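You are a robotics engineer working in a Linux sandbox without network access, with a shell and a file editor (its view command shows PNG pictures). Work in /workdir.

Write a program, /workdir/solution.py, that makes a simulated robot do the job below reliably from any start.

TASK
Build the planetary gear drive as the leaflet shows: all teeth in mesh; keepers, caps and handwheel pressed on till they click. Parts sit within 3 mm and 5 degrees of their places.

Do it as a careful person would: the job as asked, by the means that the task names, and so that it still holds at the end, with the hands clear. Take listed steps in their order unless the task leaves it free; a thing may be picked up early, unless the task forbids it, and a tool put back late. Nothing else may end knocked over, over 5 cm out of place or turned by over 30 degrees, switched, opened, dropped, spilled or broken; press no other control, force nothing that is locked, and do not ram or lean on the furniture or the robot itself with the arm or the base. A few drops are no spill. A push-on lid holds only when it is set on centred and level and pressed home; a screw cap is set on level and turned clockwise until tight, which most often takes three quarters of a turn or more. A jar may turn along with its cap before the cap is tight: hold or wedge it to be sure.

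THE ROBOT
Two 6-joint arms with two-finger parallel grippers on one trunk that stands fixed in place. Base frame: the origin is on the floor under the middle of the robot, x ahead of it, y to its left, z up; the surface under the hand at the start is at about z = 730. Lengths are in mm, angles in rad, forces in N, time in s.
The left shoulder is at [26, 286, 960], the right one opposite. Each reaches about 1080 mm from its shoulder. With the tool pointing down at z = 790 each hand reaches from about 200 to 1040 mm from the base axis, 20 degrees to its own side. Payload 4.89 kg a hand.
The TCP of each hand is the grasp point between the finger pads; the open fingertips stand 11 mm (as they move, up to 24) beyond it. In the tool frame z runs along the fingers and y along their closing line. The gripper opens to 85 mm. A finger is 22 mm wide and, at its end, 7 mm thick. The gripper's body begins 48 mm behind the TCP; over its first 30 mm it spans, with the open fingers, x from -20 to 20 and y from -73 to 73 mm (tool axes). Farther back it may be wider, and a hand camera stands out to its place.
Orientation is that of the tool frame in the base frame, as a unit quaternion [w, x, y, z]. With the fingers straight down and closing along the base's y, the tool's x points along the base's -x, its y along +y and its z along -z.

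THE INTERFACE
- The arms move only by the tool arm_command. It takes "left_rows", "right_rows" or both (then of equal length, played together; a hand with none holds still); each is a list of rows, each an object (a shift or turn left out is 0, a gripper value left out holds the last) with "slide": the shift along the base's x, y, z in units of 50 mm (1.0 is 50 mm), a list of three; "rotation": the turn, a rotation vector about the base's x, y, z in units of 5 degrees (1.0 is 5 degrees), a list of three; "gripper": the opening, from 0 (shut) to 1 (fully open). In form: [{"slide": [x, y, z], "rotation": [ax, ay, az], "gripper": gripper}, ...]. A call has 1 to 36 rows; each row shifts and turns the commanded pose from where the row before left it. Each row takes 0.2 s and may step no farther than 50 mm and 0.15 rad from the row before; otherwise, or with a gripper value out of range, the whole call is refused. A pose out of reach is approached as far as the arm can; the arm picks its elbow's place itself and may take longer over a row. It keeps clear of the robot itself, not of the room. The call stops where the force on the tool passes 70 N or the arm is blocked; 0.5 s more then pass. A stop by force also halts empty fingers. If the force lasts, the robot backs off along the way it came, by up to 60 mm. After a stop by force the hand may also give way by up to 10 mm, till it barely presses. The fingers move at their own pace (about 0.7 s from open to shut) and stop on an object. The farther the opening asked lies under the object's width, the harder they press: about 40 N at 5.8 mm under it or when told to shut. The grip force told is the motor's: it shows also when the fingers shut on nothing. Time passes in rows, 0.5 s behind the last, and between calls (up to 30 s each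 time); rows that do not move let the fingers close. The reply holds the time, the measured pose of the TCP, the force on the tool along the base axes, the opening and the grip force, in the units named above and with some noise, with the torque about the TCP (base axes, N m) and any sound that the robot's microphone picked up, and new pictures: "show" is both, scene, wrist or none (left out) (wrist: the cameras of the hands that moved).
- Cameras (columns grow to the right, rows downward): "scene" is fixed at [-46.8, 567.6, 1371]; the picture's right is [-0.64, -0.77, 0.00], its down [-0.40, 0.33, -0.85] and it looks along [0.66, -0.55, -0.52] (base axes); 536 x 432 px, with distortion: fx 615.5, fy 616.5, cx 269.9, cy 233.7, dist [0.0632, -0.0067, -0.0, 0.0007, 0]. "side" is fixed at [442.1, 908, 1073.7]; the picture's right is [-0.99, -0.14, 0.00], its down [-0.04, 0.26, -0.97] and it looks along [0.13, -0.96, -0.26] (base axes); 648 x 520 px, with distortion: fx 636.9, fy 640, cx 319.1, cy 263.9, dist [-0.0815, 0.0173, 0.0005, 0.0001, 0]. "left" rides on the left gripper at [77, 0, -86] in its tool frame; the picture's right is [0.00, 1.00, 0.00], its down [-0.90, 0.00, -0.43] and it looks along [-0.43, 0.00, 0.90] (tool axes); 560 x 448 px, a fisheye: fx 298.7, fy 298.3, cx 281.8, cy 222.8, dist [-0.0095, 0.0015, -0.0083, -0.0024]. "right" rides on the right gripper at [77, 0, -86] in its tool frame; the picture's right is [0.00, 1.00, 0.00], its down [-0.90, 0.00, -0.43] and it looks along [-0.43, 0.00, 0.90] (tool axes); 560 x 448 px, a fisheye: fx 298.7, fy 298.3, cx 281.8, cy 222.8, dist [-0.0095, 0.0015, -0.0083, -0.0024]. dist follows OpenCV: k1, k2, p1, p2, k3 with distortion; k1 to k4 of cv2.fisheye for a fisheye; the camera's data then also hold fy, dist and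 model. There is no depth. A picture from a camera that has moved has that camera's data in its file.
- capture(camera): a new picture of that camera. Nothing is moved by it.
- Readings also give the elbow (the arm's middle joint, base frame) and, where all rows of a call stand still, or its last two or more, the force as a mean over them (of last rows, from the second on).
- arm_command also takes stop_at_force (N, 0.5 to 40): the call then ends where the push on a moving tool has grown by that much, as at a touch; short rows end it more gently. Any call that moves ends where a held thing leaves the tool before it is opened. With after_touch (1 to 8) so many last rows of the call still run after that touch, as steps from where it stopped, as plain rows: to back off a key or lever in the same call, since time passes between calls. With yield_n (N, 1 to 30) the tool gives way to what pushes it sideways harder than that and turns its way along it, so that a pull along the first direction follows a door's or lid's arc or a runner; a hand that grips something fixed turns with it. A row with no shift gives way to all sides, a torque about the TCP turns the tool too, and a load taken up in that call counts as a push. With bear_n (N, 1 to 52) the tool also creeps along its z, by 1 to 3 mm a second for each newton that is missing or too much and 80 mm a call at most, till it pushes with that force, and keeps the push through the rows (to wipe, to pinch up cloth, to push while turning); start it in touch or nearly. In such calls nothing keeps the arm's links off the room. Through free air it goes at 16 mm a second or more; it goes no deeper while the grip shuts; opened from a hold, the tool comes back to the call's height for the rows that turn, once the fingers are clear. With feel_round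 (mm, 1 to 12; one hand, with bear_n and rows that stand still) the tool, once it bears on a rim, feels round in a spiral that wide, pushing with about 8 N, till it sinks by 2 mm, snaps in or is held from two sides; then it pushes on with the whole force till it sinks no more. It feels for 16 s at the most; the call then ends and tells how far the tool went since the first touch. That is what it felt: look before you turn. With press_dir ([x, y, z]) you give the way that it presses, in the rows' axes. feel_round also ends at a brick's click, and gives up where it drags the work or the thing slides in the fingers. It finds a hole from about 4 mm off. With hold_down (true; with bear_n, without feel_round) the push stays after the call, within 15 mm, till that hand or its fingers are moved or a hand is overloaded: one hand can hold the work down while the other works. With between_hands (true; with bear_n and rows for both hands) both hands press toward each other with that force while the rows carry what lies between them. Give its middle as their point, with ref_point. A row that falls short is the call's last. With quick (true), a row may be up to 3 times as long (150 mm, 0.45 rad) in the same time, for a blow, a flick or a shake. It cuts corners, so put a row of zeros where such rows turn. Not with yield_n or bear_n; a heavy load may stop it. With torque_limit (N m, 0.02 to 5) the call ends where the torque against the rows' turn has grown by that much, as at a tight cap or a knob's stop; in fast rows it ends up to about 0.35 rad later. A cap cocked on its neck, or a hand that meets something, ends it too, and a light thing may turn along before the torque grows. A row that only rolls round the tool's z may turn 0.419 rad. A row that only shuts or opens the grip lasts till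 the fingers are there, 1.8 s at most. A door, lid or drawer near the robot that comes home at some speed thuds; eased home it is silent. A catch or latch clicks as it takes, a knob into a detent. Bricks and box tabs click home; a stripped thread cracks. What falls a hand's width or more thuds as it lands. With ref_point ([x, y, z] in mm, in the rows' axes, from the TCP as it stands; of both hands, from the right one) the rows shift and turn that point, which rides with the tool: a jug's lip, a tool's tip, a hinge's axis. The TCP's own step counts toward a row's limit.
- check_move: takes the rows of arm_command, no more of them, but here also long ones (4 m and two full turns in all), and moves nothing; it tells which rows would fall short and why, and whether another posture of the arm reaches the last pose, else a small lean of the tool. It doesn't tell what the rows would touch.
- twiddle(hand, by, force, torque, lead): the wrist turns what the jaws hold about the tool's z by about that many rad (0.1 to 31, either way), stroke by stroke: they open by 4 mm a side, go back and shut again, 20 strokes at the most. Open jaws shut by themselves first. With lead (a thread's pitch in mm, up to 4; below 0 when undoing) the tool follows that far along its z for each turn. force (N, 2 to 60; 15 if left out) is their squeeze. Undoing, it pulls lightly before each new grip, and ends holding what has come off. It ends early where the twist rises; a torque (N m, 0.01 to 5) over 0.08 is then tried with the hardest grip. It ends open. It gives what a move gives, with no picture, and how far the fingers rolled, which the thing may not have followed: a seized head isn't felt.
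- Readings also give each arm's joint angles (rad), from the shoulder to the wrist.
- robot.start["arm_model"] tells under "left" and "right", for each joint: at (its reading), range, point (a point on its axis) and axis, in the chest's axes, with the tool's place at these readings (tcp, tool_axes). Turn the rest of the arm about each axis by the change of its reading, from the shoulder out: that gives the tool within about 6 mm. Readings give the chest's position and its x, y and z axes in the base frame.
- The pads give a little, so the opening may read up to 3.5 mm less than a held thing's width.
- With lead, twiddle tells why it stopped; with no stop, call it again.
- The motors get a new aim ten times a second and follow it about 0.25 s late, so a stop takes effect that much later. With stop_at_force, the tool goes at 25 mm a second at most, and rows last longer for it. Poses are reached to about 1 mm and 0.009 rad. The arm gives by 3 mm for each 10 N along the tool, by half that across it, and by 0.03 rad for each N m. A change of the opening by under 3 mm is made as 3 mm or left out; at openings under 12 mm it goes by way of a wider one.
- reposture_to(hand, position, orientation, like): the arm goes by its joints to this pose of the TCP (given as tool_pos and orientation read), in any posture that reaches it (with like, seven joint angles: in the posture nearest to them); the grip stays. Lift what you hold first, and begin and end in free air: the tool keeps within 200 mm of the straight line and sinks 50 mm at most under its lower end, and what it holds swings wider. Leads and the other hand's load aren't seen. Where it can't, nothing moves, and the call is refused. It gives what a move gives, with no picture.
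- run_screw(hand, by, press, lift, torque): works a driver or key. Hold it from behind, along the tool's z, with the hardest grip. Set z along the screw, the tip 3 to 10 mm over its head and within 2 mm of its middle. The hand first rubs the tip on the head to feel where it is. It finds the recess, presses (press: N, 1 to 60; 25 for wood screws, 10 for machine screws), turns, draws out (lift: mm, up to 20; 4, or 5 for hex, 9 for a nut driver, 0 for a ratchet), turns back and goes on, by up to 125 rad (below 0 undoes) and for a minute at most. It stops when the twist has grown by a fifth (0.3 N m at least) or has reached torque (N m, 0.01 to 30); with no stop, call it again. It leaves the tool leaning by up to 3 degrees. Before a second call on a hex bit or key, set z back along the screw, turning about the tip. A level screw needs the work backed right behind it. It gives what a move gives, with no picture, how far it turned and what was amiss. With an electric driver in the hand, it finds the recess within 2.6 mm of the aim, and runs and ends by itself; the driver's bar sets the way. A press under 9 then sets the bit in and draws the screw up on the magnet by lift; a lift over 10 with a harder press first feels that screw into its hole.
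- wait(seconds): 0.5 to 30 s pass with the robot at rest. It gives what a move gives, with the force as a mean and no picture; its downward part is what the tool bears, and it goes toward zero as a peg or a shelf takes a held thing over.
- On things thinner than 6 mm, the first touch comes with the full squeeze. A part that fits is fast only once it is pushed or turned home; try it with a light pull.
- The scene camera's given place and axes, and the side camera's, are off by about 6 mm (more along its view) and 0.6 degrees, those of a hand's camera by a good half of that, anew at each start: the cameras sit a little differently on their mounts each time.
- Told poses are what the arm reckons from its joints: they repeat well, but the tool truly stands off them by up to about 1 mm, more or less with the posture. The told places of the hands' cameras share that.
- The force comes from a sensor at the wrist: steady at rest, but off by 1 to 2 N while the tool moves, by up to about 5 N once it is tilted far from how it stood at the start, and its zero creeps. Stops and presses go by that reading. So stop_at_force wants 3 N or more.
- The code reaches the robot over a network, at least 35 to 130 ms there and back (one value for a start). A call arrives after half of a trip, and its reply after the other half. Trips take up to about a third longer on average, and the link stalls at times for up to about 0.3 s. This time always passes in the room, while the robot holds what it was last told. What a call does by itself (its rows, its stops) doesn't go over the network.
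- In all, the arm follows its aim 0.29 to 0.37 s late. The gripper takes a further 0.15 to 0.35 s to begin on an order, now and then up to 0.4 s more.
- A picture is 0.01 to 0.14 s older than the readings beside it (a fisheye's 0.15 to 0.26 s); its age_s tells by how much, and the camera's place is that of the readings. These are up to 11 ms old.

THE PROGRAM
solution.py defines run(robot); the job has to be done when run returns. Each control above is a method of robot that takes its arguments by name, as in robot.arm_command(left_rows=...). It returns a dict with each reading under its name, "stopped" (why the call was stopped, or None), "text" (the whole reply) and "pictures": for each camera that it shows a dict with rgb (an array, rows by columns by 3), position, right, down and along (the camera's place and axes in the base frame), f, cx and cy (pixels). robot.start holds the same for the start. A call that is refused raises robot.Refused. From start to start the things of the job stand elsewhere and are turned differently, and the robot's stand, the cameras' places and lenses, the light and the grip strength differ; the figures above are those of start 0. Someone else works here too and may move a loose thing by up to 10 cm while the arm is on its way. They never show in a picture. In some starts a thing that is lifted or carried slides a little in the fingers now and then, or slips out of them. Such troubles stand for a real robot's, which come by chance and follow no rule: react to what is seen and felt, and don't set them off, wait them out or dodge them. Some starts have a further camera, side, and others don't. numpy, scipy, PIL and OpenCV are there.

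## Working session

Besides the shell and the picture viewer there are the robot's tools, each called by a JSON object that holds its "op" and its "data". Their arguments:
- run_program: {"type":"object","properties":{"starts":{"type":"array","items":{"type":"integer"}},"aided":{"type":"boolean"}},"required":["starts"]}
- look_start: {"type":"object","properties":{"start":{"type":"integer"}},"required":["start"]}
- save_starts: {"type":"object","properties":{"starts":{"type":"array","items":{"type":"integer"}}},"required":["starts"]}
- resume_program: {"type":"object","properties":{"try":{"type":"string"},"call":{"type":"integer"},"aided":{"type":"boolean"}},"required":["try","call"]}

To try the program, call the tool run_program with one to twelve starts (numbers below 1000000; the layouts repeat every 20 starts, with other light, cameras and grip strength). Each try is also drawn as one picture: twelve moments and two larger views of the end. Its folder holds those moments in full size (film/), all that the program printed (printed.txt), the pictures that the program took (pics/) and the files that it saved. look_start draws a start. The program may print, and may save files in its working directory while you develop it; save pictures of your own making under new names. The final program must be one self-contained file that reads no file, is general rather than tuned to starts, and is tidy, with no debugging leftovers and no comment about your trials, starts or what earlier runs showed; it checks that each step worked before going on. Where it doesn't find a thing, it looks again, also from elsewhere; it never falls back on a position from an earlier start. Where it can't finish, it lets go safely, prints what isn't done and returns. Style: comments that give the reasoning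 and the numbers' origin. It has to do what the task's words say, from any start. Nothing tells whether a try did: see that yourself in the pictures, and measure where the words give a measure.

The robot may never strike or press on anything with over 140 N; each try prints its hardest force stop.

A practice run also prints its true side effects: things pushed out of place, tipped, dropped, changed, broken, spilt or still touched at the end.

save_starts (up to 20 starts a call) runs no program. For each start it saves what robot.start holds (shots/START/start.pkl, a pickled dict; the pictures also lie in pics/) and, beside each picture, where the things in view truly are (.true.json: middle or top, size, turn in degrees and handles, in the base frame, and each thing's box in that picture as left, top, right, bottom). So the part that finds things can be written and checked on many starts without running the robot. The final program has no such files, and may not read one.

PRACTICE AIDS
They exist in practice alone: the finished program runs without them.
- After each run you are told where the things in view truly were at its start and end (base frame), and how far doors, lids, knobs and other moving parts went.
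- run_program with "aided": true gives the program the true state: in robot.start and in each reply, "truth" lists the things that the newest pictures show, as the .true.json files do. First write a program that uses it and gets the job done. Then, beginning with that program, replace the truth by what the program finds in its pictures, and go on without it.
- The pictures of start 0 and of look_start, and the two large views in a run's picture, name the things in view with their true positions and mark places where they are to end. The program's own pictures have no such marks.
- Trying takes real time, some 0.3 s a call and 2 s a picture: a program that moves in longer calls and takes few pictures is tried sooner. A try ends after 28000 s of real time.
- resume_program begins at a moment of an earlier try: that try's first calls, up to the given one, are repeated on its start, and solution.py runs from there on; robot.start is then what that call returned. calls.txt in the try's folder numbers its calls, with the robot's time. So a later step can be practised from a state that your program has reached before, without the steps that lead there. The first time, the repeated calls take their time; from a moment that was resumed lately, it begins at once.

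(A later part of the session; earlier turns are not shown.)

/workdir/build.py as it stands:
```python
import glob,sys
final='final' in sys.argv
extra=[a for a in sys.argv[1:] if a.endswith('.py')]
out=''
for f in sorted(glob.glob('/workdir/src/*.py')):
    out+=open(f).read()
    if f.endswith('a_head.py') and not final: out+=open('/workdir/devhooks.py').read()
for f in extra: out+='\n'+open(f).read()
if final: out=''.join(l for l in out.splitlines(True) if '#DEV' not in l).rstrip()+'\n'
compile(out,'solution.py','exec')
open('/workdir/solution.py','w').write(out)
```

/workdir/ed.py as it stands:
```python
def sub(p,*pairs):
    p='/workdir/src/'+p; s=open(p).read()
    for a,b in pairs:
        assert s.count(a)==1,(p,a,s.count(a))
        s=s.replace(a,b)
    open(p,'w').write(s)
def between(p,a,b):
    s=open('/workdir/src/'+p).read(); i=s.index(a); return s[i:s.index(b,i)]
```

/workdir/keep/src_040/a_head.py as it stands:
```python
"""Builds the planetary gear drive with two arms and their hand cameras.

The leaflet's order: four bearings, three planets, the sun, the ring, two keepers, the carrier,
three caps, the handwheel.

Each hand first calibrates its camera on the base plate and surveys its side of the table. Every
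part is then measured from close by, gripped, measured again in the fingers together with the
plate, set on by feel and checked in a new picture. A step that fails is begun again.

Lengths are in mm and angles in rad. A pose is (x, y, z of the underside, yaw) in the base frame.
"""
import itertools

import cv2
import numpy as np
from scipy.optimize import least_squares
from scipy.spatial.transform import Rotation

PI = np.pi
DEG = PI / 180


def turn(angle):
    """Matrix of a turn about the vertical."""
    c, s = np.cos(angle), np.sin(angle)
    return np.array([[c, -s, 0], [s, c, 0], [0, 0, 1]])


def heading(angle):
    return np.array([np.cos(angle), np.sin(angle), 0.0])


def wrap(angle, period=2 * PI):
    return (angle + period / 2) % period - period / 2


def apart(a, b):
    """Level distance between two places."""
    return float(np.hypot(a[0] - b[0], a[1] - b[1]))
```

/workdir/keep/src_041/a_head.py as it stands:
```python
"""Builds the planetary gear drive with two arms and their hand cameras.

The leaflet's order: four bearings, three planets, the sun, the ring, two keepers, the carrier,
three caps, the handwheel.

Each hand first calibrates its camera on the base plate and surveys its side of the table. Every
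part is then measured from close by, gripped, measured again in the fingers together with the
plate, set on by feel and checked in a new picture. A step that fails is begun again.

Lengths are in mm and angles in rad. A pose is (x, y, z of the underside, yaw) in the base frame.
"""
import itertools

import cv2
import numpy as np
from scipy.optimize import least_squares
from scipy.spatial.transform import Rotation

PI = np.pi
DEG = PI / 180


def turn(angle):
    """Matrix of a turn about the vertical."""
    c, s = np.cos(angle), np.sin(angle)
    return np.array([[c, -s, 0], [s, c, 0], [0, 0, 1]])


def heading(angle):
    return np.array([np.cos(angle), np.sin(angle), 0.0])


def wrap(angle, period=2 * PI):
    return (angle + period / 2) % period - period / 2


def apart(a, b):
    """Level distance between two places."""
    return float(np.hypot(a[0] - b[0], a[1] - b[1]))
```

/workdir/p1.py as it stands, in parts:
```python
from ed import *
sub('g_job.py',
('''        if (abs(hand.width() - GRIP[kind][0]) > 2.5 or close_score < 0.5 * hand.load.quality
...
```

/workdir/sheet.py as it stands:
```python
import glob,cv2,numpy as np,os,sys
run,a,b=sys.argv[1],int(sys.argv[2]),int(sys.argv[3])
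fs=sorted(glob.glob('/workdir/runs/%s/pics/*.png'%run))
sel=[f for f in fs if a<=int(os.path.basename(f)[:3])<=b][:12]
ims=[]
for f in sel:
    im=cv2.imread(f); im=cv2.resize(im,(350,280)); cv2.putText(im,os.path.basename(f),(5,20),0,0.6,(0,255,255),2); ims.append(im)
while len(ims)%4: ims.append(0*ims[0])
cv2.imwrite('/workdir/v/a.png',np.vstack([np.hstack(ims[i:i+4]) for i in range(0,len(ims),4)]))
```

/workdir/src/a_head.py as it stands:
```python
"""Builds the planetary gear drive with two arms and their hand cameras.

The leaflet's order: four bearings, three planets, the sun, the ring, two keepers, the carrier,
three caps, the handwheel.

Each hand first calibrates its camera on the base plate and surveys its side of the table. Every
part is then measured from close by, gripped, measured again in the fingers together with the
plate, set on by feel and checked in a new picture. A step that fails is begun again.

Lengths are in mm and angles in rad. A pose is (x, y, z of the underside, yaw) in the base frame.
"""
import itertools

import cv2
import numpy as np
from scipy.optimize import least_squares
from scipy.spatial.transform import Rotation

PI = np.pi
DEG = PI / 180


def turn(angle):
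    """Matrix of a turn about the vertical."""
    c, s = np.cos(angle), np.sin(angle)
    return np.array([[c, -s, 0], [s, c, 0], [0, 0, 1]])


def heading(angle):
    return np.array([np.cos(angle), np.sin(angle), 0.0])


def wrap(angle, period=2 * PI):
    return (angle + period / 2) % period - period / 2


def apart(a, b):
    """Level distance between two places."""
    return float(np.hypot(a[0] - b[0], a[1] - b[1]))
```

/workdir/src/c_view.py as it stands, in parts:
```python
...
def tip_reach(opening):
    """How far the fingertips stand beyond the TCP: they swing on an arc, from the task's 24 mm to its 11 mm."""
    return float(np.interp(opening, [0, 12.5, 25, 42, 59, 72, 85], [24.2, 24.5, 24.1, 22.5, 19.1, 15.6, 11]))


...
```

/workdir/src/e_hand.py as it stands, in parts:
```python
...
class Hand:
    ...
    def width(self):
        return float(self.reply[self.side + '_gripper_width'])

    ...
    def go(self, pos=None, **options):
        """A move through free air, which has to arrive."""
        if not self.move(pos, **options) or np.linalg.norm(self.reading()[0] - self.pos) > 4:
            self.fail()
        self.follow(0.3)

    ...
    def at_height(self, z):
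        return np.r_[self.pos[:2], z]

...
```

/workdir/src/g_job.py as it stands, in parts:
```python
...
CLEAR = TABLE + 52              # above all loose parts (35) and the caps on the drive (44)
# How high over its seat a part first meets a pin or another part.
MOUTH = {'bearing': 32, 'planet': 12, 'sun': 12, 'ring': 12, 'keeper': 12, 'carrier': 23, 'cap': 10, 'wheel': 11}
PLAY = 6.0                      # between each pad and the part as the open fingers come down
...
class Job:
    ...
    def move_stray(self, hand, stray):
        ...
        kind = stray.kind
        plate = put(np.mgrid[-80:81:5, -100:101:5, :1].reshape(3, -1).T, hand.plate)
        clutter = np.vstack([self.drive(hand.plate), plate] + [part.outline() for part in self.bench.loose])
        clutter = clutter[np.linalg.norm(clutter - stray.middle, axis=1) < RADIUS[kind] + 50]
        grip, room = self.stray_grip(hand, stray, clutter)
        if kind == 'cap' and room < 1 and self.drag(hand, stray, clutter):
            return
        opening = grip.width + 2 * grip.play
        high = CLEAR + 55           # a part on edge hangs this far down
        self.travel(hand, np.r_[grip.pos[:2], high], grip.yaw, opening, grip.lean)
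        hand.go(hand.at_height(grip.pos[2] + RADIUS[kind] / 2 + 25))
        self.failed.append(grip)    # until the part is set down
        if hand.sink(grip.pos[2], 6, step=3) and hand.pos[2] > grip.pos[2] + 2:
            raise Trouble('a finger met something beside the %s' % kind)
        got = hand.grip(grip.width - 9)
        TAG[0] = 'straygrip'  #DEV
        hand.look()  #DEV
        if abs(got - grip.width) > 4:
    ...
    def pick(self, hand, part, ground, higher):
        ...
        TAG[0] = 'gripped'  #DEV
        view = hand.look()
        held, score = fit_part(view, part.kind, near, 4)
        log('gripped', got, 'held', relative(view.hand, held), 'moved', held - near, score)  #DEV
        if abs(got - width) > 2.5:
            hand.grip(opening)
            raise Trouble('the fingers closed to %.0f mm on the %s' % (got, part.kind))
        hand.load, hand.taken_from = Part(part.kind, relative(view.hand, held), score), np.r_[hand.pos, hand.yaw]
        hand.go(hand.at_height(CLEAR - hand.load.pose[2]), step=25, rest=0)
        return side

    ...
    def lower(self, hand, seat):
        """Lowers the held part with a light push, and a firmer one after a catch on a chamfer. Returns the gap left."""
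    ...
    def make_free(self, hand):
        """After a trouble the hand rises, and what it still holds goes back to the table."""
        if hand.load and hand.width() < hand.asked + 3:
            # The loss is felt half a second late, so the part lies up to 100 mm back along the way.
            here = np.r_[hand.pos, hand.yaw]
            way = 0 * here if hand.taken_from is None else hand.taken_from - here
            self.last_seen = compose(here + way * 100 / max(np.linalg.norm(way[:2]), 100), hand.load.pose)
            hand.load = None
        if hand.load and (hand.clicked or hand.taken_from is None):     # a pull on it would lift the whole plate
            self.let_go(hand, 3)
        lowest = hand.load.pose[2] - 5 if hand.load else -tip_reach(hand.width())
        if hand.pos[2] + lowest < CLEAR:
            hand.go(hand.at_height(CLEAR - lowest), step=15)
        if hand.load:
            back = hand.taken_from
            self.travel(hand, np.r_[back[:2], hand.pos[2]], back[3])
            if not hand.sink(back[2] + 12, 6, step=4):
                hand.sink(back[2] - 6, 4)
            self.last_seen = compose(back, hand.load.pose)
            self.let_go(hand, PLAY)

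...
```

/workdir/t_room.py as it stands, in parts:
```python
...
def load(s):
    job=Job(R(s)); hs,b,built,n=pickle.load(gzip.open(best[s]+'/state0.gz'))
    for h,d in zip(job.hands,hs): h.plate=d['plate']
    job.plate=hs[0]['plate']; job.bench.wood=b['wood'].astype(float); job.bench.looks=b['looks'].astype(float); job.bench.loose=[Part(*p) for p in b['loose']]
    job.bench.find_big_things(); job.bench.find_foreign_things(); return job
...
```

View /workdir/runs/041_start67/film.png

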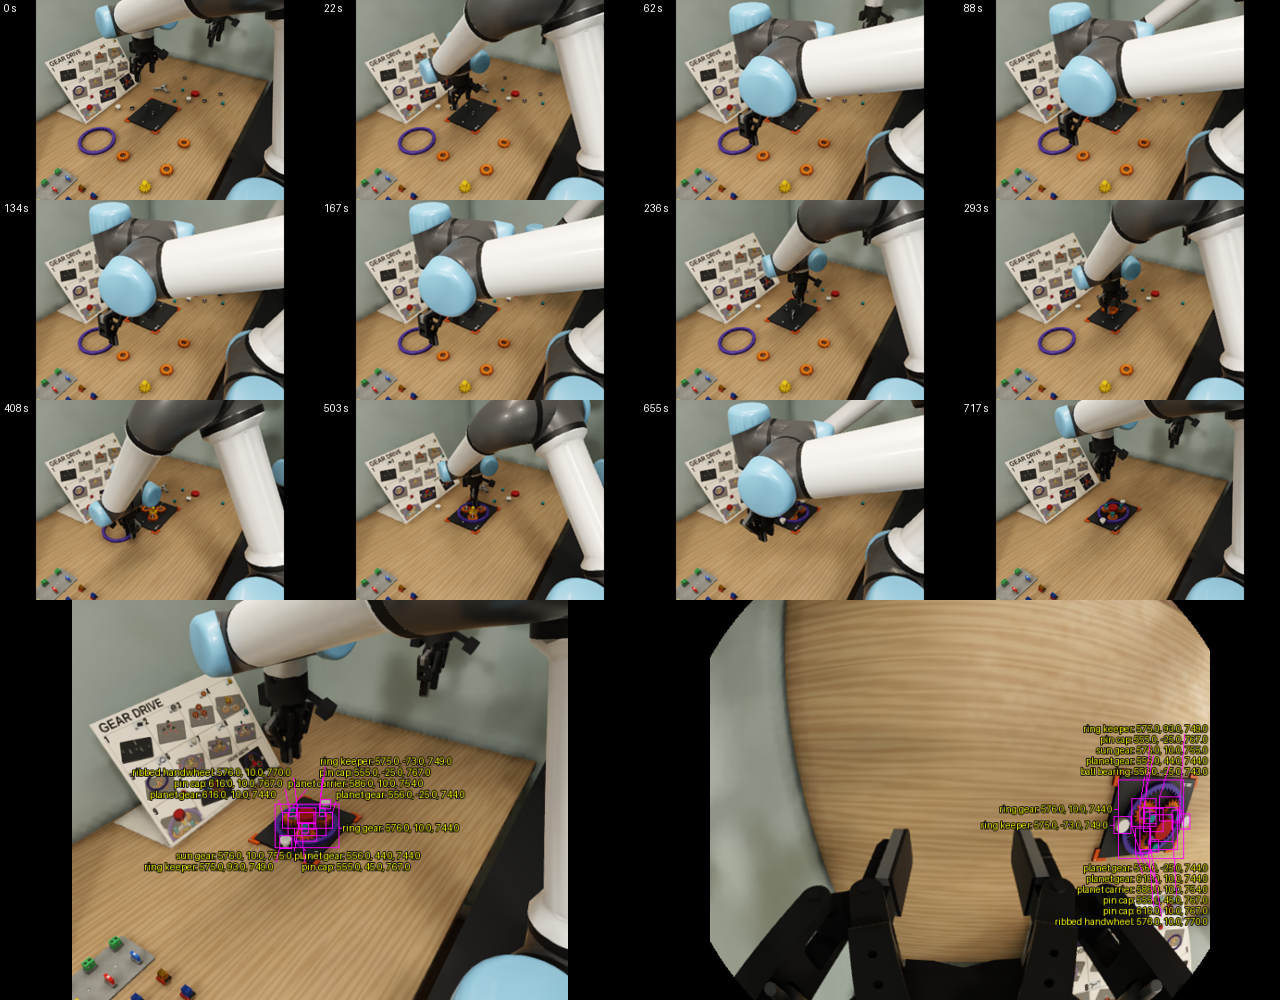

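```bash
cd /workdir && cat runs/042_start73/printed.txt; grep -v "s arm_command$" runs/042_start73/calls.txt | grep -v "as much as" | cut -c1-200 | head -20; sed -n 240,262p runs/042_start73/calls.txt | cut -c1-160; ls runs/042_start73/pics | grep png | tr '\n' ' '
```

```text
Step 1: the right arm: stopped in row 3 (right hand): the held thing left the tool; the commanded pose is now the measured one.
Step 3: the bearing slid in the fingers.
Step 9: the left arm: stopped in row 5 (left hand): the force on the tool passed its limit at 76 N (the readings are from after the stop); the commanded pose .
Step 9: the left arm: stopped in row 3 (left hand): the held thing left the tool; the commanded pose is now the measured one.
The drive is built.
240 454.6 s arm_command
241 456.5 s arm_command
242 457.4 s arm_command
243 459.4 s arm_command
244 461.4 s arm_command
245 463.3 s arm_command
246 467.0 s arm_command
247 468.2 s arm_command
248 469.7 s arm_command
249 471.4 s arm_command
250 472.7 s arm_command
251 473.6 s arm_command
252 476.6 s arm_command
253 477.5 s arm_command
254 480.8 s arm_command
255 481.8 s arm_command
256 482.9 s arm_command
257 486.5 s arm_command
258 488.0 s arm_command
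259 488.9 s arm_command
260 490.7 s arm_command
261 492.6 s arm_command
262 494.1 s arm_command
000_left.png 000_right.png 000_scene.png 000_side.png 008_left.png 011_left.png 014_left.png 016_left.png 019_left.png 022_left.png 024_left.png 027_left.png 029_left.png 032_left.png 035_left.png 037_left.png 040_left.png 049_right.png 052_right.png 054_right.png 057_right.png 060_right.png 062_right.png 065_right.png 067_right.png 070_right.png 073_right.png 075_right.png 078_right.png 080_right.png 083_right.png 085_right.png 090_right.png 095_right.png 097_right.png 100_right.png 102_right.png 104_right.png 107_right.png 109_right.png 112_right.png 117_right.png 120_right.png 126_right.png 128_right.png 131_right.png 135_right.png 139_right.png 146_right.png 148_right.png 150_right.png 155_right.png 158_right.png 167_right.png 169_right.png 172_right.png 174_right.png 176_right.png 178_right.png 181_right.png 183_right.png 187_right.png 191_right.png 196_right.png 198_right.png 201_right.png 205_right.png 208_right.png 216_right.png 220_left.png 222_left.png 226_left.png 229_left.png 235_left.png 237_left.png 239_left.png 244_left.png 247_left.png 253_left.png 255_left.png 258_left.png 262_left.png 265_left.png 272_left.png 274_left.png 276_left.png 280_left.png 283_left.png 293_left.png 295_left.png 297_left.png 302_left.png 312_left.png 314_left.png 317_left.png 319_left.png 321_left.png 323_left.png 325_left.png 327_left.png 331_left.png 336_left.png 338_left.png 340_left.png 342_left.png 344_left.png 346_left.png 348_left.png 351_left.png 355_left.png 358_left.png 363_left.png 365_left.png 367_left.png 372_left.png 375_left.png 384_left.png 388_right.png 390_right.png 394_right.png 397_right.png 405_right.png 407_right.png 410_right.png 414_right.png 417_right.png 422_right.png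 424_right.png 426_right.png 431_right.png 434_right.png 439_right.png 441_right.png 443_right.png 447_right.png 450_right.png 456_right.png 458_right.png 460_right.png 464_right.png 467_right.png 473_right.png 476_left.png 479_left.png 483_left.png 486_left.png 493_left.png 
```

```bash
cd /workdir && python3 sheet.py 042_start73 295 331; for n in 297 302 312 314; do python3 -c "
import json;d=json.load(open('runs/042_start73/pics/${n}_left.json'));print($n,d.get('position'))"; done; sed -n 266,285p runs/042_start73/calls.txt | cut -c1-100
```

```text
297 [625.0, 301.5, 891.5]
302 [625.9, 301.3, 842.3]
312 [548.3, 9.6, 914.1]
314 [664.1, 237.0, 1000.4]
266 503.1 s arm_command
267 504.6 s arm_command
268 507.2 s arm_command
269 508.1 s arm_command
270 510.7 s arm_command
271 511.6 s arm_command
272 513.9 s arm_command
273 514.9 s arm_command
274 516.9 s arm_command
275 517.8 s arm_command
276 519.9 s arm_command
277 520.8 s arm_command
278 523.1 s arm_command
279 524.0 s arm_command
280 528.1 s arm_command
281 529.0 s arm_command
282 532.3 s arm_command
283 533.2 s arm_command
284 534.4 s arm_command
285 537.9 s arm_command
```

View /workdir/v/a.png

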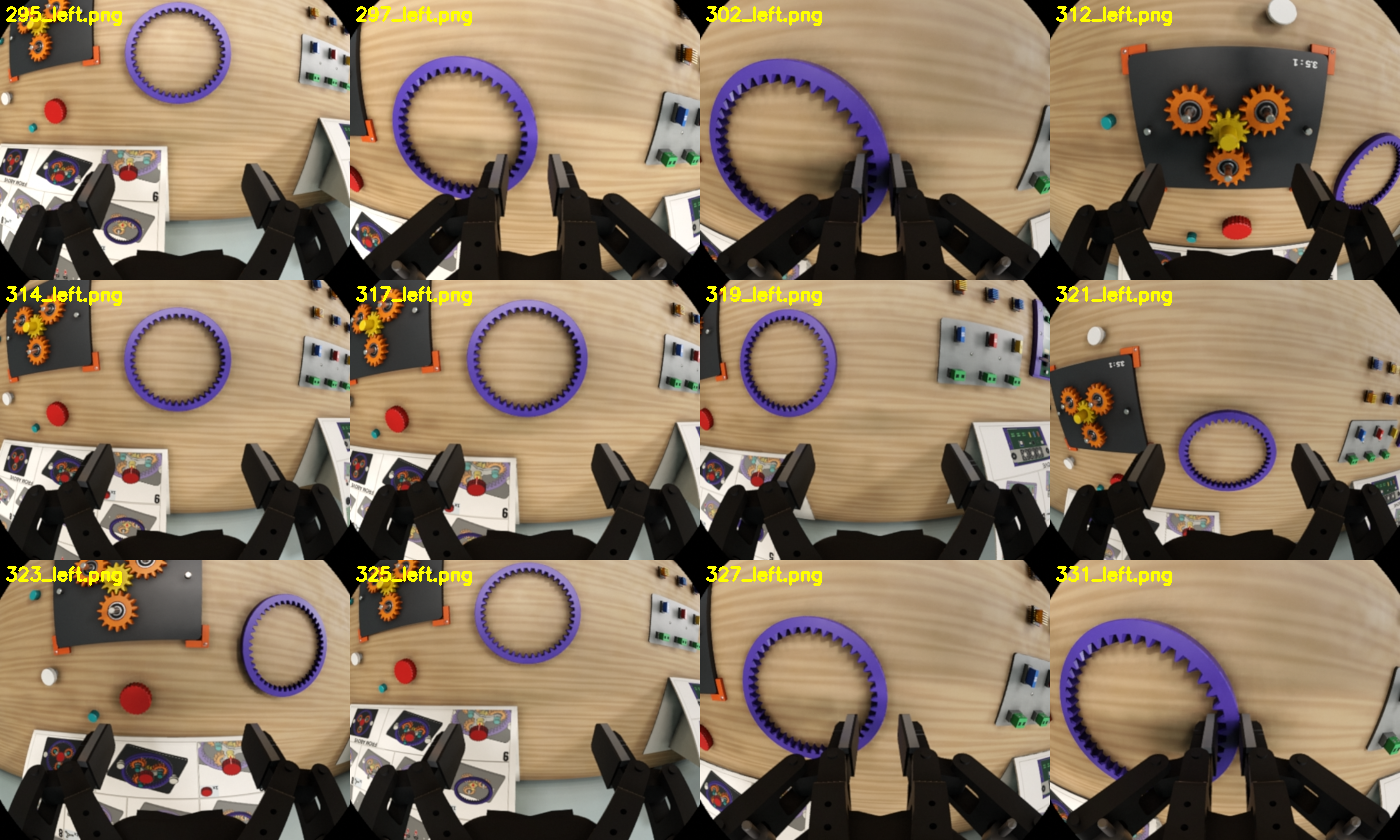

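```bash
cd /workdir && cat runs/042_start73/pics/302_left.json | head -c 900; echo; python3 - <<'E'
import glob,os,re
fs=sorted(glob.glob('/workdir/runs/042_start73/pics/*.png'))
fs=[f for f in fs if not os.path.basename(f).startswith('000')]
print([i for i,f in enumerate(fs) if os.path.basename(f).startswith(('297','302','312'))])
L=[l.split() for l in open('/workdir/runs/042_start73/calls.txt')]
t=[float(l[1]) for l in L]
print([(i+1,round(t[i]-t[i-1],1)) for i in range(255,290)])
E
ls runs/042_start73/film
```

```text
{"position": [625.9, 301.3, 842.3], "right": [-0.0355, 0.9994, 0.0051], "down": [0.9042, 0.0299, 0.4261], "along": [0.4257, 0.0197, -0.9047], "f": 298.7, "cx": 281.8, "cy": 222.8, "fy": 298.3, "dist": [-0.0095, 0.0015, -0.0083, -0.0024], "model": "fisheye", "age_s": 0.163}
[86, 87, 88]
[(256, 1.1), (257, 3.6), (258, 1.5), (259, 0.9), (260, 1.8), (261, 1.9), (262, 1.5), (263, 1.5), (264, 3.7), (265, 2.3), (266, 1.5), (267, 1.5), (268, 2.6), (269, 0.9), (270, 2.6), (271, 0.9), (272, 2.3), (273, 1.0), (274, 2.0), (275, 0.9), (276, 2.1), (277, 0.9), (278, 2.3), (279, 0.9), (280, 4.1), (281, 0.9), (282, 3.3), (283, 0.9), (284, 1.2), (285, 3.5), (286, 1.6), (287, 0.9), (288, 1.5), (289, 1.6), (290, 2.5)]
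00_0s.png
01_37s.png
02_64s.png
03_101s.png
04_151s.png
05_192s.png
06_270s.png
07_334s.png
08_459s.png
09_636s.png
10_708s.png
11_817s.png
```

```bash
cd /workdir && cat > solution.py <<'E'
def run(robot):
    def show(r):
        print([l for l in r['text'].split('\n') if l.startswith(('left_tool','left_ft','left_mom','left_grip','stopped','heard'))])
    show(robot.start)
    show(robot.arm_command(left_rows=[{'slide':[0,0,0]}]*2, show='both'))
    try: robot.capture(camera='side')
    except Exception as e: print(e)
E
```

```text
(no output)
```

{"op": "resume_program", "data": {"try": "042_start73", "call": 260}}

```text
start 73: the program ran to its end; ended at 492 s after 2 calls; force stops 0; side effects: pg ring is still touched; picture: runs/043_start73/film.png
truly, at the start (base frame, mm): ball bearing middle [618.0, -189.0, 735.0], turned 110.0 degrees; ball bearing middle [427.0, -319.0, 735.0], turned -34.0 degrees; ball bearing middle [520.0, -299.0, 735.0], turned -60.0 degrees; ball bearing middle [598.0, -241.0, 735.0], turned 150.0 degrees; planet gear middle [576.0, 178.0, 736.0], turned -84.0 degrees; planet gear middle [337.0, 141.0, 736.0], turned 9.0 degrees; planet gear middle [500.0, 247.0, 736.0], turned 25.0 degrees; sun gear middle [431.0, 48.0, 747.0], turned 150.0 degrees; ring gear middle [704.0, 238.0, 736.0], turned 96.0 degrees; planet carrier middle [670.0, -349.0, 735.0], turned -53.0 degrees; pin cap middle [427.0, -126.0, 736.0], turned 38.0 degrees; pin cap middle [814.0, -49.0, 736.0], turned -82.0 degrees; pin cap middle [615.0, -129.0, 736.0], turned -24.0 degrees; ribbed handwheel middle [784.0, 23.0, 738.0], turned -86.0 degrees; ring keeper middle [510.0, 56.0, 740.0], turned 90.0 degrees; ring keeper middle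 [743.0, -110.0, 740.0], turned -71.0 degrees
truly, at the end (base frame, mm): ball bearing middle [606.0, 45.0, 743.0], turned 101.0 degrees; ball bearing middle [606.0, -25.0, 743.0], turned -26.0 degrees; ball bearing middle [666.0, 10.0, 743.0], turned 150.0 degrees; planet gear middle [606.0, -26.0, 744.0], turned -48.0 degrees; planet gear middle [666.0, 10.0, 744.0], turned -1.0 degrees; planet gear middle [606.0, 45.0, 744.0], turned 0.0 degrees; sun gear middle [626.0, 10.0, 755.0], turned 150.0 degrees; ring gear middle [704.0, 240.0, 768.0], turned 96.0 degrees; planet carrier middle [670.0, -349.0, 735.0], turned -53.0 degrees; pin cap middle [427.0, -126.0, 736.0], turned 38.0 degrees; pin cap middle [814.0, -49.0, 736.0], turned -82.0 degrees; pin cap middle [615.0, -129.0, 736.0], turned -24.0 degrees; ribbed handwheel middle [784.0, 23.0, 738.0], turned -86.0 degrees; ring keeper middle [510.0, 56.0, 740.0], turned 90.0 degrees; ring keeper middle [743.0, -110.0, 740.0], turned -71.0 degrees; terminal block middle [718.0, 465.0, 745.0], turned -90.0 degrees
['left_tool_pos: [701.9, 304.5, 807.4]', 'left_ft_force: [-0.3, 0.4, -1.6]', 'left_moment: [0.0, -0.03, -0.01]', 'left_gripper_width: 16.7', 'left_grip_force: 20.7']
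['left_tool_pos: [701.7, 304.4, 807.0]', 'left_ft_force: [-0.3, 0.5, -1.4]', 'left_moment: [-0.04, -0.03, -0.01]', 'left_gripper_width: 16.0', 'left_grip_force: 36.1']
```

{"op": "resume_program", "data": {"try": "042_start73", "call": 261}}

```text
start 73: the program ran to its end; ended at 494 s after 2 calls; force stops 1, the hardest at 76 N; side effects: pg ring is still touched; picture: runs/044_start73/film.png
truly, at the start (base frame, mm): ball bearing middle [618.0, -189.0, 735.0], turned 110.0 degrees; ball bearing middle [427.0, -319.0, 735.0], turned -34.0 degrees; ball bearing middle [520.0, -299.0, 735.0], turned -60.0 degrees; ball bearing middle [598.0, -241.0, 735.0], turned 150.0 degrees; planet gear middle [576.0, 178.0, 736.0], turned -84.0 degrees; planet gear middle [337.0, 141.0, 736.0], turned 9.0 degrees; planet gear middle [500.0, 247.0, 736.0], turned 25.0 degrees; sun gear middle [431.0, 48.0, 747.0], turned 150.0 degrees; ring gear middle [704.0, 238.0, 736.0], turned 96.0 degrees; planet carrier middle [670.0, -349.0, 735.0], turned -53.0 degrees; pin cap middle [427.0, -126.0, 736.0], turned 38.0 degrees; pin cap middle [814.0, -49.0, 736.0], turned -82.0 degrees; pin cap middle [615.0, -129.0, 736.0], turned -24.0 degrees; ribbed handwheel middle [784.0, 23.0, 738.0], turned -86.0 degrees; ring keeper middle [510.0, 56.0, 740.0], turned 90.0 degrees; ring keeper middle [743.0, -110.0, 740.0], turned -71.0 degrees
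truly, at the end (base frame, mm): ball bearing middle [604.0, 45.0, 743.0], turned 100.0 degrees; ball bearing middle [604.0, -25.0, 743.0], turned -27.0 degrees; ball bearing middle [665.0, 9.0, 743.0], turned 149.0 degrees; planet gear middle [604.0, -26.0, 744.0], turned -48.0 degrees; planet gear middle [666.0, 9.0, 744.0], turned -1.0 degrees; planet gear middle [604.0, 44.0, 744.0], turned 1.0 degrees; sun gear middle [624.0, 9.0, 755.0], turned 151.0 degrees; ring gear middle [680.0, 141.0, 776.0], turned 82.0 degrees; planet carrier middle [670.0, -349.0, 735.0], turned -53.0 degrees; pin cap middle [427.0, -126.0, 736.0], turned 38.0 degrees; pin cap middle [814.0, -49.0, 736.0], turned -82.0 degrees; pin cap middle [615.0, -129.0, 736.0], turned -24.0 degrees; ribbed handwheel middle [784.0, 23.0, 738.0], turned -86.0 degrees; ring keeper middle [510.0, 56.0, 740.0], turned 90.0 degrees; ring keeper middle [743.0, -110.0, 740.0], turned -71.0 degrees; gear drive base middle [624.0, 9.0, 750.0], turned -90.0 degrees
['left_tool_pos: [692.4, 199.6, 822.5]', 'left_ft_force: [1.8, 5.5, 1.4]', 'left_moment: [0.11, -0.17, -0.05]', 'left_gripper_width: 16.3', 'left_grip_force: 36.1', 'stopped in row 5 (left hand): the force on the tool passed its limit at 76 N (the readings are from after the stop); the commanded pose is now the measured one']
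['left_tool_pos: [692.5, 201.3, 821.7]', 'left_ft_force: [-0.5, 0.2, -0.8]', 'left_moment: [-0.01, -0.08, 0.0]', 'left_gripper_width: 16.0', 'left_grip_force: 35.7']
```

```bash
cd /workdir && cp keep/final_041.py solution.py && python3 - <<'E'
import glob,cv2,numpy as np
rows=[]
for r in ('043','044'):
    fs=[f for f in sorted(glob.glob(f'/workdir/runs/{r}_start73/pics/*.png')) if '/000' not in f]
    print(fs)
    ims=[cv2.resize(cv2.imread(f),(520,416)) for f in fs[-3:]]
    while len(ims)<3: ims.append(0*ims[0])
    rows.append(np.hstack(ims))
cv2.imwrite('/workdir/v/a.png',np.vstack(rows))
E
```

```text
['/workdir/runs/043_start73/pics/305_left.png', '/workdir/runs/043_start73/pics/305_scene.png', '/workdir/runs/043_start73/pics/306_side.png']
['/workdir/runs/044_start73/pics/307_left.png', '/workdir/runs/044_start73/pics/307_scene.png', '/workdir/runs/044_start73/pics/308_side.png']
```

View /workdir/v/a.png

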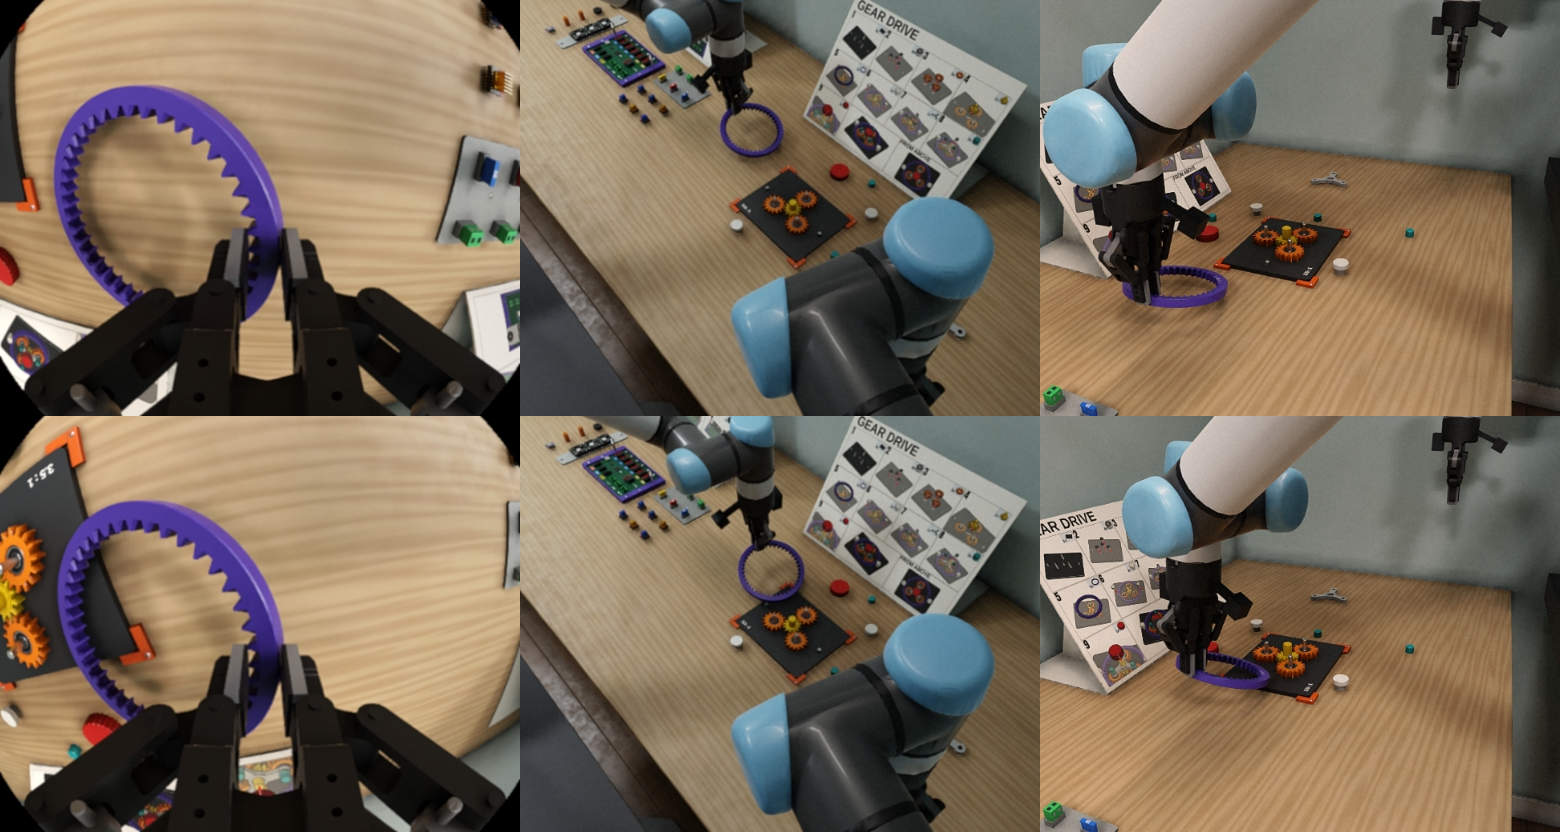

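```bash
cd /workdir && python3 - <<'E'
import sys; sys.path.insert(0,'/workdir')
from ed import *
sub('g_job.py',
("""# How high over its seat a part first meets a pin or another part.
""","""# Parts that reach far from the pads (142 and 44 mm) can tip in them. At 20 degrees they hang this much lower.
DROOP = {'ring': 50, 'carrier': 15}
# How high over its seat a part first meets a pin or another part.
"""),
("""        hand.go(hand.at_height(CLEAR - hand.load.pose[2]), step=25, rest=0)
""","""        hand.go(hand.at_height(CLEAR + DROOP.get(part.kind, 0) - hand.load.pose[2]), step=25, rest=0)
"""),
("""        lowest = hand.load.pose[2] - 5 if hand.load else -tip_reach(hand.width())
""","""        lowest = hand.load.pose[2] - DROOP.get(hand.load.kind, 5) if hand.load else -tip_reach(hand.width())
"""),
("""        high = CLEAR + 55           # a part on edge hangs this far down
""","""        high = CLEAR + 25 + max(DROOP.get(kind, 0), 30)     # a part on edge hangs 30 mm below the fingertips
"""),
)
E
python3 build.py; awk 'length($0)>120 && !/#DEV/' src/*.py
```

```text
(no output)
```

{"op": "run_program", "data": {"starts": [73,90,88]}}

```text
start 73: the program ran to its end; ended at 658 s after 354 calls; force stops 0; side effects: none; picture: runs/045_start73/film.png
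truly, at the start (base frame, mm): ball bearing middle [618.0, -189.0, 735.0], turned 110.0 degrees; ball bearing middle [427.0, -319.0, 735.0], turned -34.0 degrees; ball bearing middle [520.0, -299.0, 735.0], turned -60.0 degrees; ball bearing middle [598.0, -241.0, 735.0], turned 150.0 degrees; planet gear middle [576.0, 178.0, 736.0], turned -84.0 degrees; planet gear middle [337.0, 141.0, 736.0], turned 9.0 degrees; planet gear middle [500.0, 247.0, 736.0], turned 25.0 degrees; sun gear middle [431.0, 48.0, 747.0], turned 150.0 degrees; ring gear middle [704.0, 238.0, 736.0], turned 96.0 degrees; planet carrier middle [670.0, -349.0, 735.0], turned -53.0 degrees; pin cap middle [427.0, -126.0, 736.0], turned 38.0 degrees; pin cap middle [814.0, -49.0, 736.0], turned -82.0 degrees; pin cap middle [615.0, -129.0, 736.0], turned -24.0 degrees; ribbed handwheel middle [784.0, 23.0, 738.0], turned -86.0 degrees; ring keeper middle [510.0, 56.0, 740.0], turned 90.0 degrees; ring keeper middle [743.0, -110.0, 740.0], turned -71.0 degrees
truly, at the end (base frame, mm): ball bearing middle [605.0, 45.0, 743.0], turned 101.0 degrees; ball bearing middle [605.0, -25.0, 743.0], turned -21.0 degrees; ball bearing middle [625.0, 10.0, 743.0], turned -59.0 degrees; ball bearing middle [666.0, 10.0, 743.0], turned 150.0 degrees; planet gear middle [605.0, -25.0, 744.0], turned -47.0 degrees; planet gear middle [666.0, 10.0, 744.0], turned -1.0 degrees; planet gear middle [606.0, 45.0, 744.0], turned 0.0 degrees; sun gear middle [626.0, 10.0, 755.0], turned 149.0 degrees; ring gear middle [626.0, 9.0, 744.0], turned 69.0 degrees; planet carrier middle [635.0, 10.0, 754.0], turned -90.0 degrees; pin cap middle [666.0, 10.0, 767.0], turned 38.0 degrees; pin cap middle [605.0,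 -25.0, 767.0], turned -82.0 degrees; pin cap middle [605.0, 45.0, 767.0], turned -24.0 degrees; ribbed handwheel middle [626.0, 10.0, 770.0], turned -92.0 degrees; ring keeper middle [625.0, 93.0, 749.0], turned 89.0 degrees; ring keeper middle [625.0, -73.0, 749.0], turned -72.0 degrees
Step 4: the bearing is no longer where it was seen.
The drive is built.

start 90: the program ran to its end; ended at 653 s after 342 calls; force stops 0; side effects: none; picture: runs/045_start90/film.png
truly, at the start (base frame, mm): ball bearing middle [883.0, -69.0, 735.0], turned -127.0 degrees; ball bearing middle [480.0, -333.0, 735.0], turned -142.0 degrees; ball bearing middle [481.0, -75.0, 735.0], turned 17.0 degrees; ball bearing middle [671.0, -343.0, 735.0], turned 36.0 degrees; planet gear middle [695.0, 235.0, 736.0], turned 146.0 degrees; planet gear middle [595.0, 39.0, 736.0], turned -143.0 degrees; planet gear middle [682.0, 99.0, 736.0], turned -156.0 degrees; sun gear middle [886.0, -147.0, 747.0], turned -158.0 degrees; ring gear middle [866.0, 125.0, 736.0], turned -90.0 degrees; planet carrier middle [824.0, -266.0, 735.0], turned 1.0 degrees; pin cap middle [902.0, -244.0, 736.0], turned 51.0 degrees; pin cap middle [572.0, -498.0, 736.0], turned 77.0 degrees; pin cap middle [631.0, -434.0, 736.0], turned -35.0 degrees; ribbed handwheel middle [761.0, -491.0, 738.0], turned 14.0 degrees; ring keeper middle [752.0, 55.0, 740.0], turned 99.0 degrees; ring keeper middle [923.0, -338.0, 740.0], turned 140.0 degrees
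truly, at the end (base frame, mm): ball bearing middle [705.0, -124.0, 743.0], turned -116.0 degrees; ball bearing middle [726.0, -89.0, 743.0], turned -142.0 degrees; ball bearing middle [705.0, -55.0, 743.0], turned 11.0 degrees; ball bearing middle [766.0, -90.0, 743.0], turned 32.0 degrees; planet gear middle [766.0, -90.0, 744.0], turned 142.0 degrees; planet gear middle [706.0, -125.0, 744.0], turned -119.0 degrees; planet gear middle [705.0, -55.0, 744.0], turned -166.0 degrees; sun gear middle [726.0, -89.0, 755.0], turned -150.0 degrees; ring gear middle [725.0, -90.0, 744.0], turned -60.0 degrees; planet carrier middle [721.0, -81.0, 754.0], turned 30.0 degrees; pin cap middle [705.0, -55.0, 767.0], turned 51.0 degrees; pin cap middle [705.0, -125.0, 767.0], turned 77.0 degrees; pin cap middle [766.0, -90.0, 767.0], turned -35.0 degrees; ribbed handwheel middle [726.0, -89.0, 770.0], turned 13.0 degrees; ring keeper middle [726.0, -7.0, 749.0], turned 100.0 degrees; ring keeper middle [726.0, -173.0, 749.0], turned 141.0 degrees
The drive is built.

start 88: the program ran to its end; ended at 761 s after 414 calls; force stops 0; side effects: none; picture: runs/045_start88/film.png
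truly, at the start (base frame, mm): ball bearing middle [505.0, -298.0, 735.0], turned 116.0 degrees; ball bearing middle [875.0, -226.0, 735.0], turned -148.0 degrees; ball bearing middle [802.0, -152.0, 735.0], turned 151.0 degrees; ball bearing middle [829.0, -249.0, 735.0], turned -51.0 degrees; planet gear middle [621.0, 213.0, 736.0], turned 78.0 degrees; planet gear middle [673.0, 351.0, 736.0], turned -135.0 degrees; planet gear middle [581.0, 94.0, 736.0], turned 39.0 degrees; sun gear middle [894.0, 66.0, 747.0], turned -90.0 degrees; ring gear middle [842.0, 283.0, 736.0], turned 80.0 degrees; planet carrier middle [623.0, -206.0, 735.0], turned 179.0 degrees; pin cap middle [836.0, 132.0, 736.0], turned -9.0 degrees; pin cap middle [831.0, -334.0, 736.0], turned 170.0 degrees; pin cap middle [548.0, -90.0, 736.0], turned 128.0 degrees; ribbed handwheel middle [704.0, -379.0, 738.0], turned -50.0 degrees; ring keeper middle [745.0, -169.0, 740.0], turned 170.0 degrees; ring keeper middle [571.0, -2.0, 740.0], turned 6.0 degrees
truly, at the end (base frame, mm): ball bearing middle [726.0, 10.0, 743.0], turned 115.0 degrees; ball bearing middle [706.0, -25.0, 743.0], turned -146.0 degrees; ball bearing middle [705.0, 45.0, 743.0], turned -106.0 degrees; ball bearing middle [766.0, 10.0, 743.0], turned -51.0 degrees; planet gear middle [705.0, 45.0, 744.0], turned 48.0 degrees; planet gear middle [766.0, 10.0, 744.0], turned -144.0 degrees; planet gear middle [706.0, -24.0, 744.0], turned 72.0 degrees; sun gear middle [725.0, 10.0, 755.0], turned -90.0 degrees; ring gear middle [725.0, 10.0, 744.0], turned 51.0 degrees; planet carrier middle [721.0, 2.0, 754.0], turned 150.0 degrees; pin cap middle [705.0, -25.0, 767.0], turned -10.0 degrees; pin cap middle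 [705.0, 45.0, 767.0], turned 170.0 degrees; pin cap middle [766.0, 10.0, 767.0], turned 128.0 degrees; ribbed handwheel middle [725.0, 10.0, 770.0], turned -47.0 degrees; ring keeper middle [725.0, 93.0, 749.0], turned 170.0 degrees; ring keeper middle [726.0, -73.0, 749.0], turned 6.0 degrees
Step 3: the right arm: stopped in row 7 (right hand): the held thing left the tool; the commanded pose is now the measured one.
Step 3: the right arm: stopped in row 13 (right hand): the held thing left the tool; the commanded pose is now the measured one.
Step 6: the planet slid in the fingers.
The drive is built.
```

```bash
cd /workdir && python3 build.py final && cp solution.py keep/final_046.py && rm -rf keep/src_046 && cp -r src keep/src_046 && wc solution.py && awk 'length($0)>120' solution.py; python3 /tmp/unused.py; grep -nE "DEV|TAG|\blog\(|open\(|trace|truth" solution.py; diff keep/final_041.py solution.py
```

```text
 1611 11046 85158 solution.py
never read: ['_', '__init__', 'run']
undefined: []
281:    log = np.log(rgb + 8)
1000a1001,1002
> # Parts that reach far from the pads (142 and 44 mm) can tip in them. At 20 degrees they hang this much lower.
> DROOP = {'ring': 50, 'carrier': 15}
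1330c1332
<         high = CLEAR + 55           # a part on edge hangs this far down
---
>         high = CLEAR + 25 + max(DROOP.get(kind, 0), 30)     # a part on edge hangs 30 mm below the fingertips
1424c1426
<         hand.go(hand.at_height(CLEAR - hand.load.pose[2]), step=25, rest=0)
---
>         hand.go(hand.at_height(CLEAR + DROOP.get(part.kind, 0) - hand.load.pose[2]), step=25, rest=0)
1526c1528
<         lowest = hand.load.pose[2] - 5 if hand.load else -tip_reach(hand.width())
---
>         lowest = hand.load.pose[2] - DROOP.get(hand.load.kind, 5) if hand.load else -tip_reach(hand.width())
```

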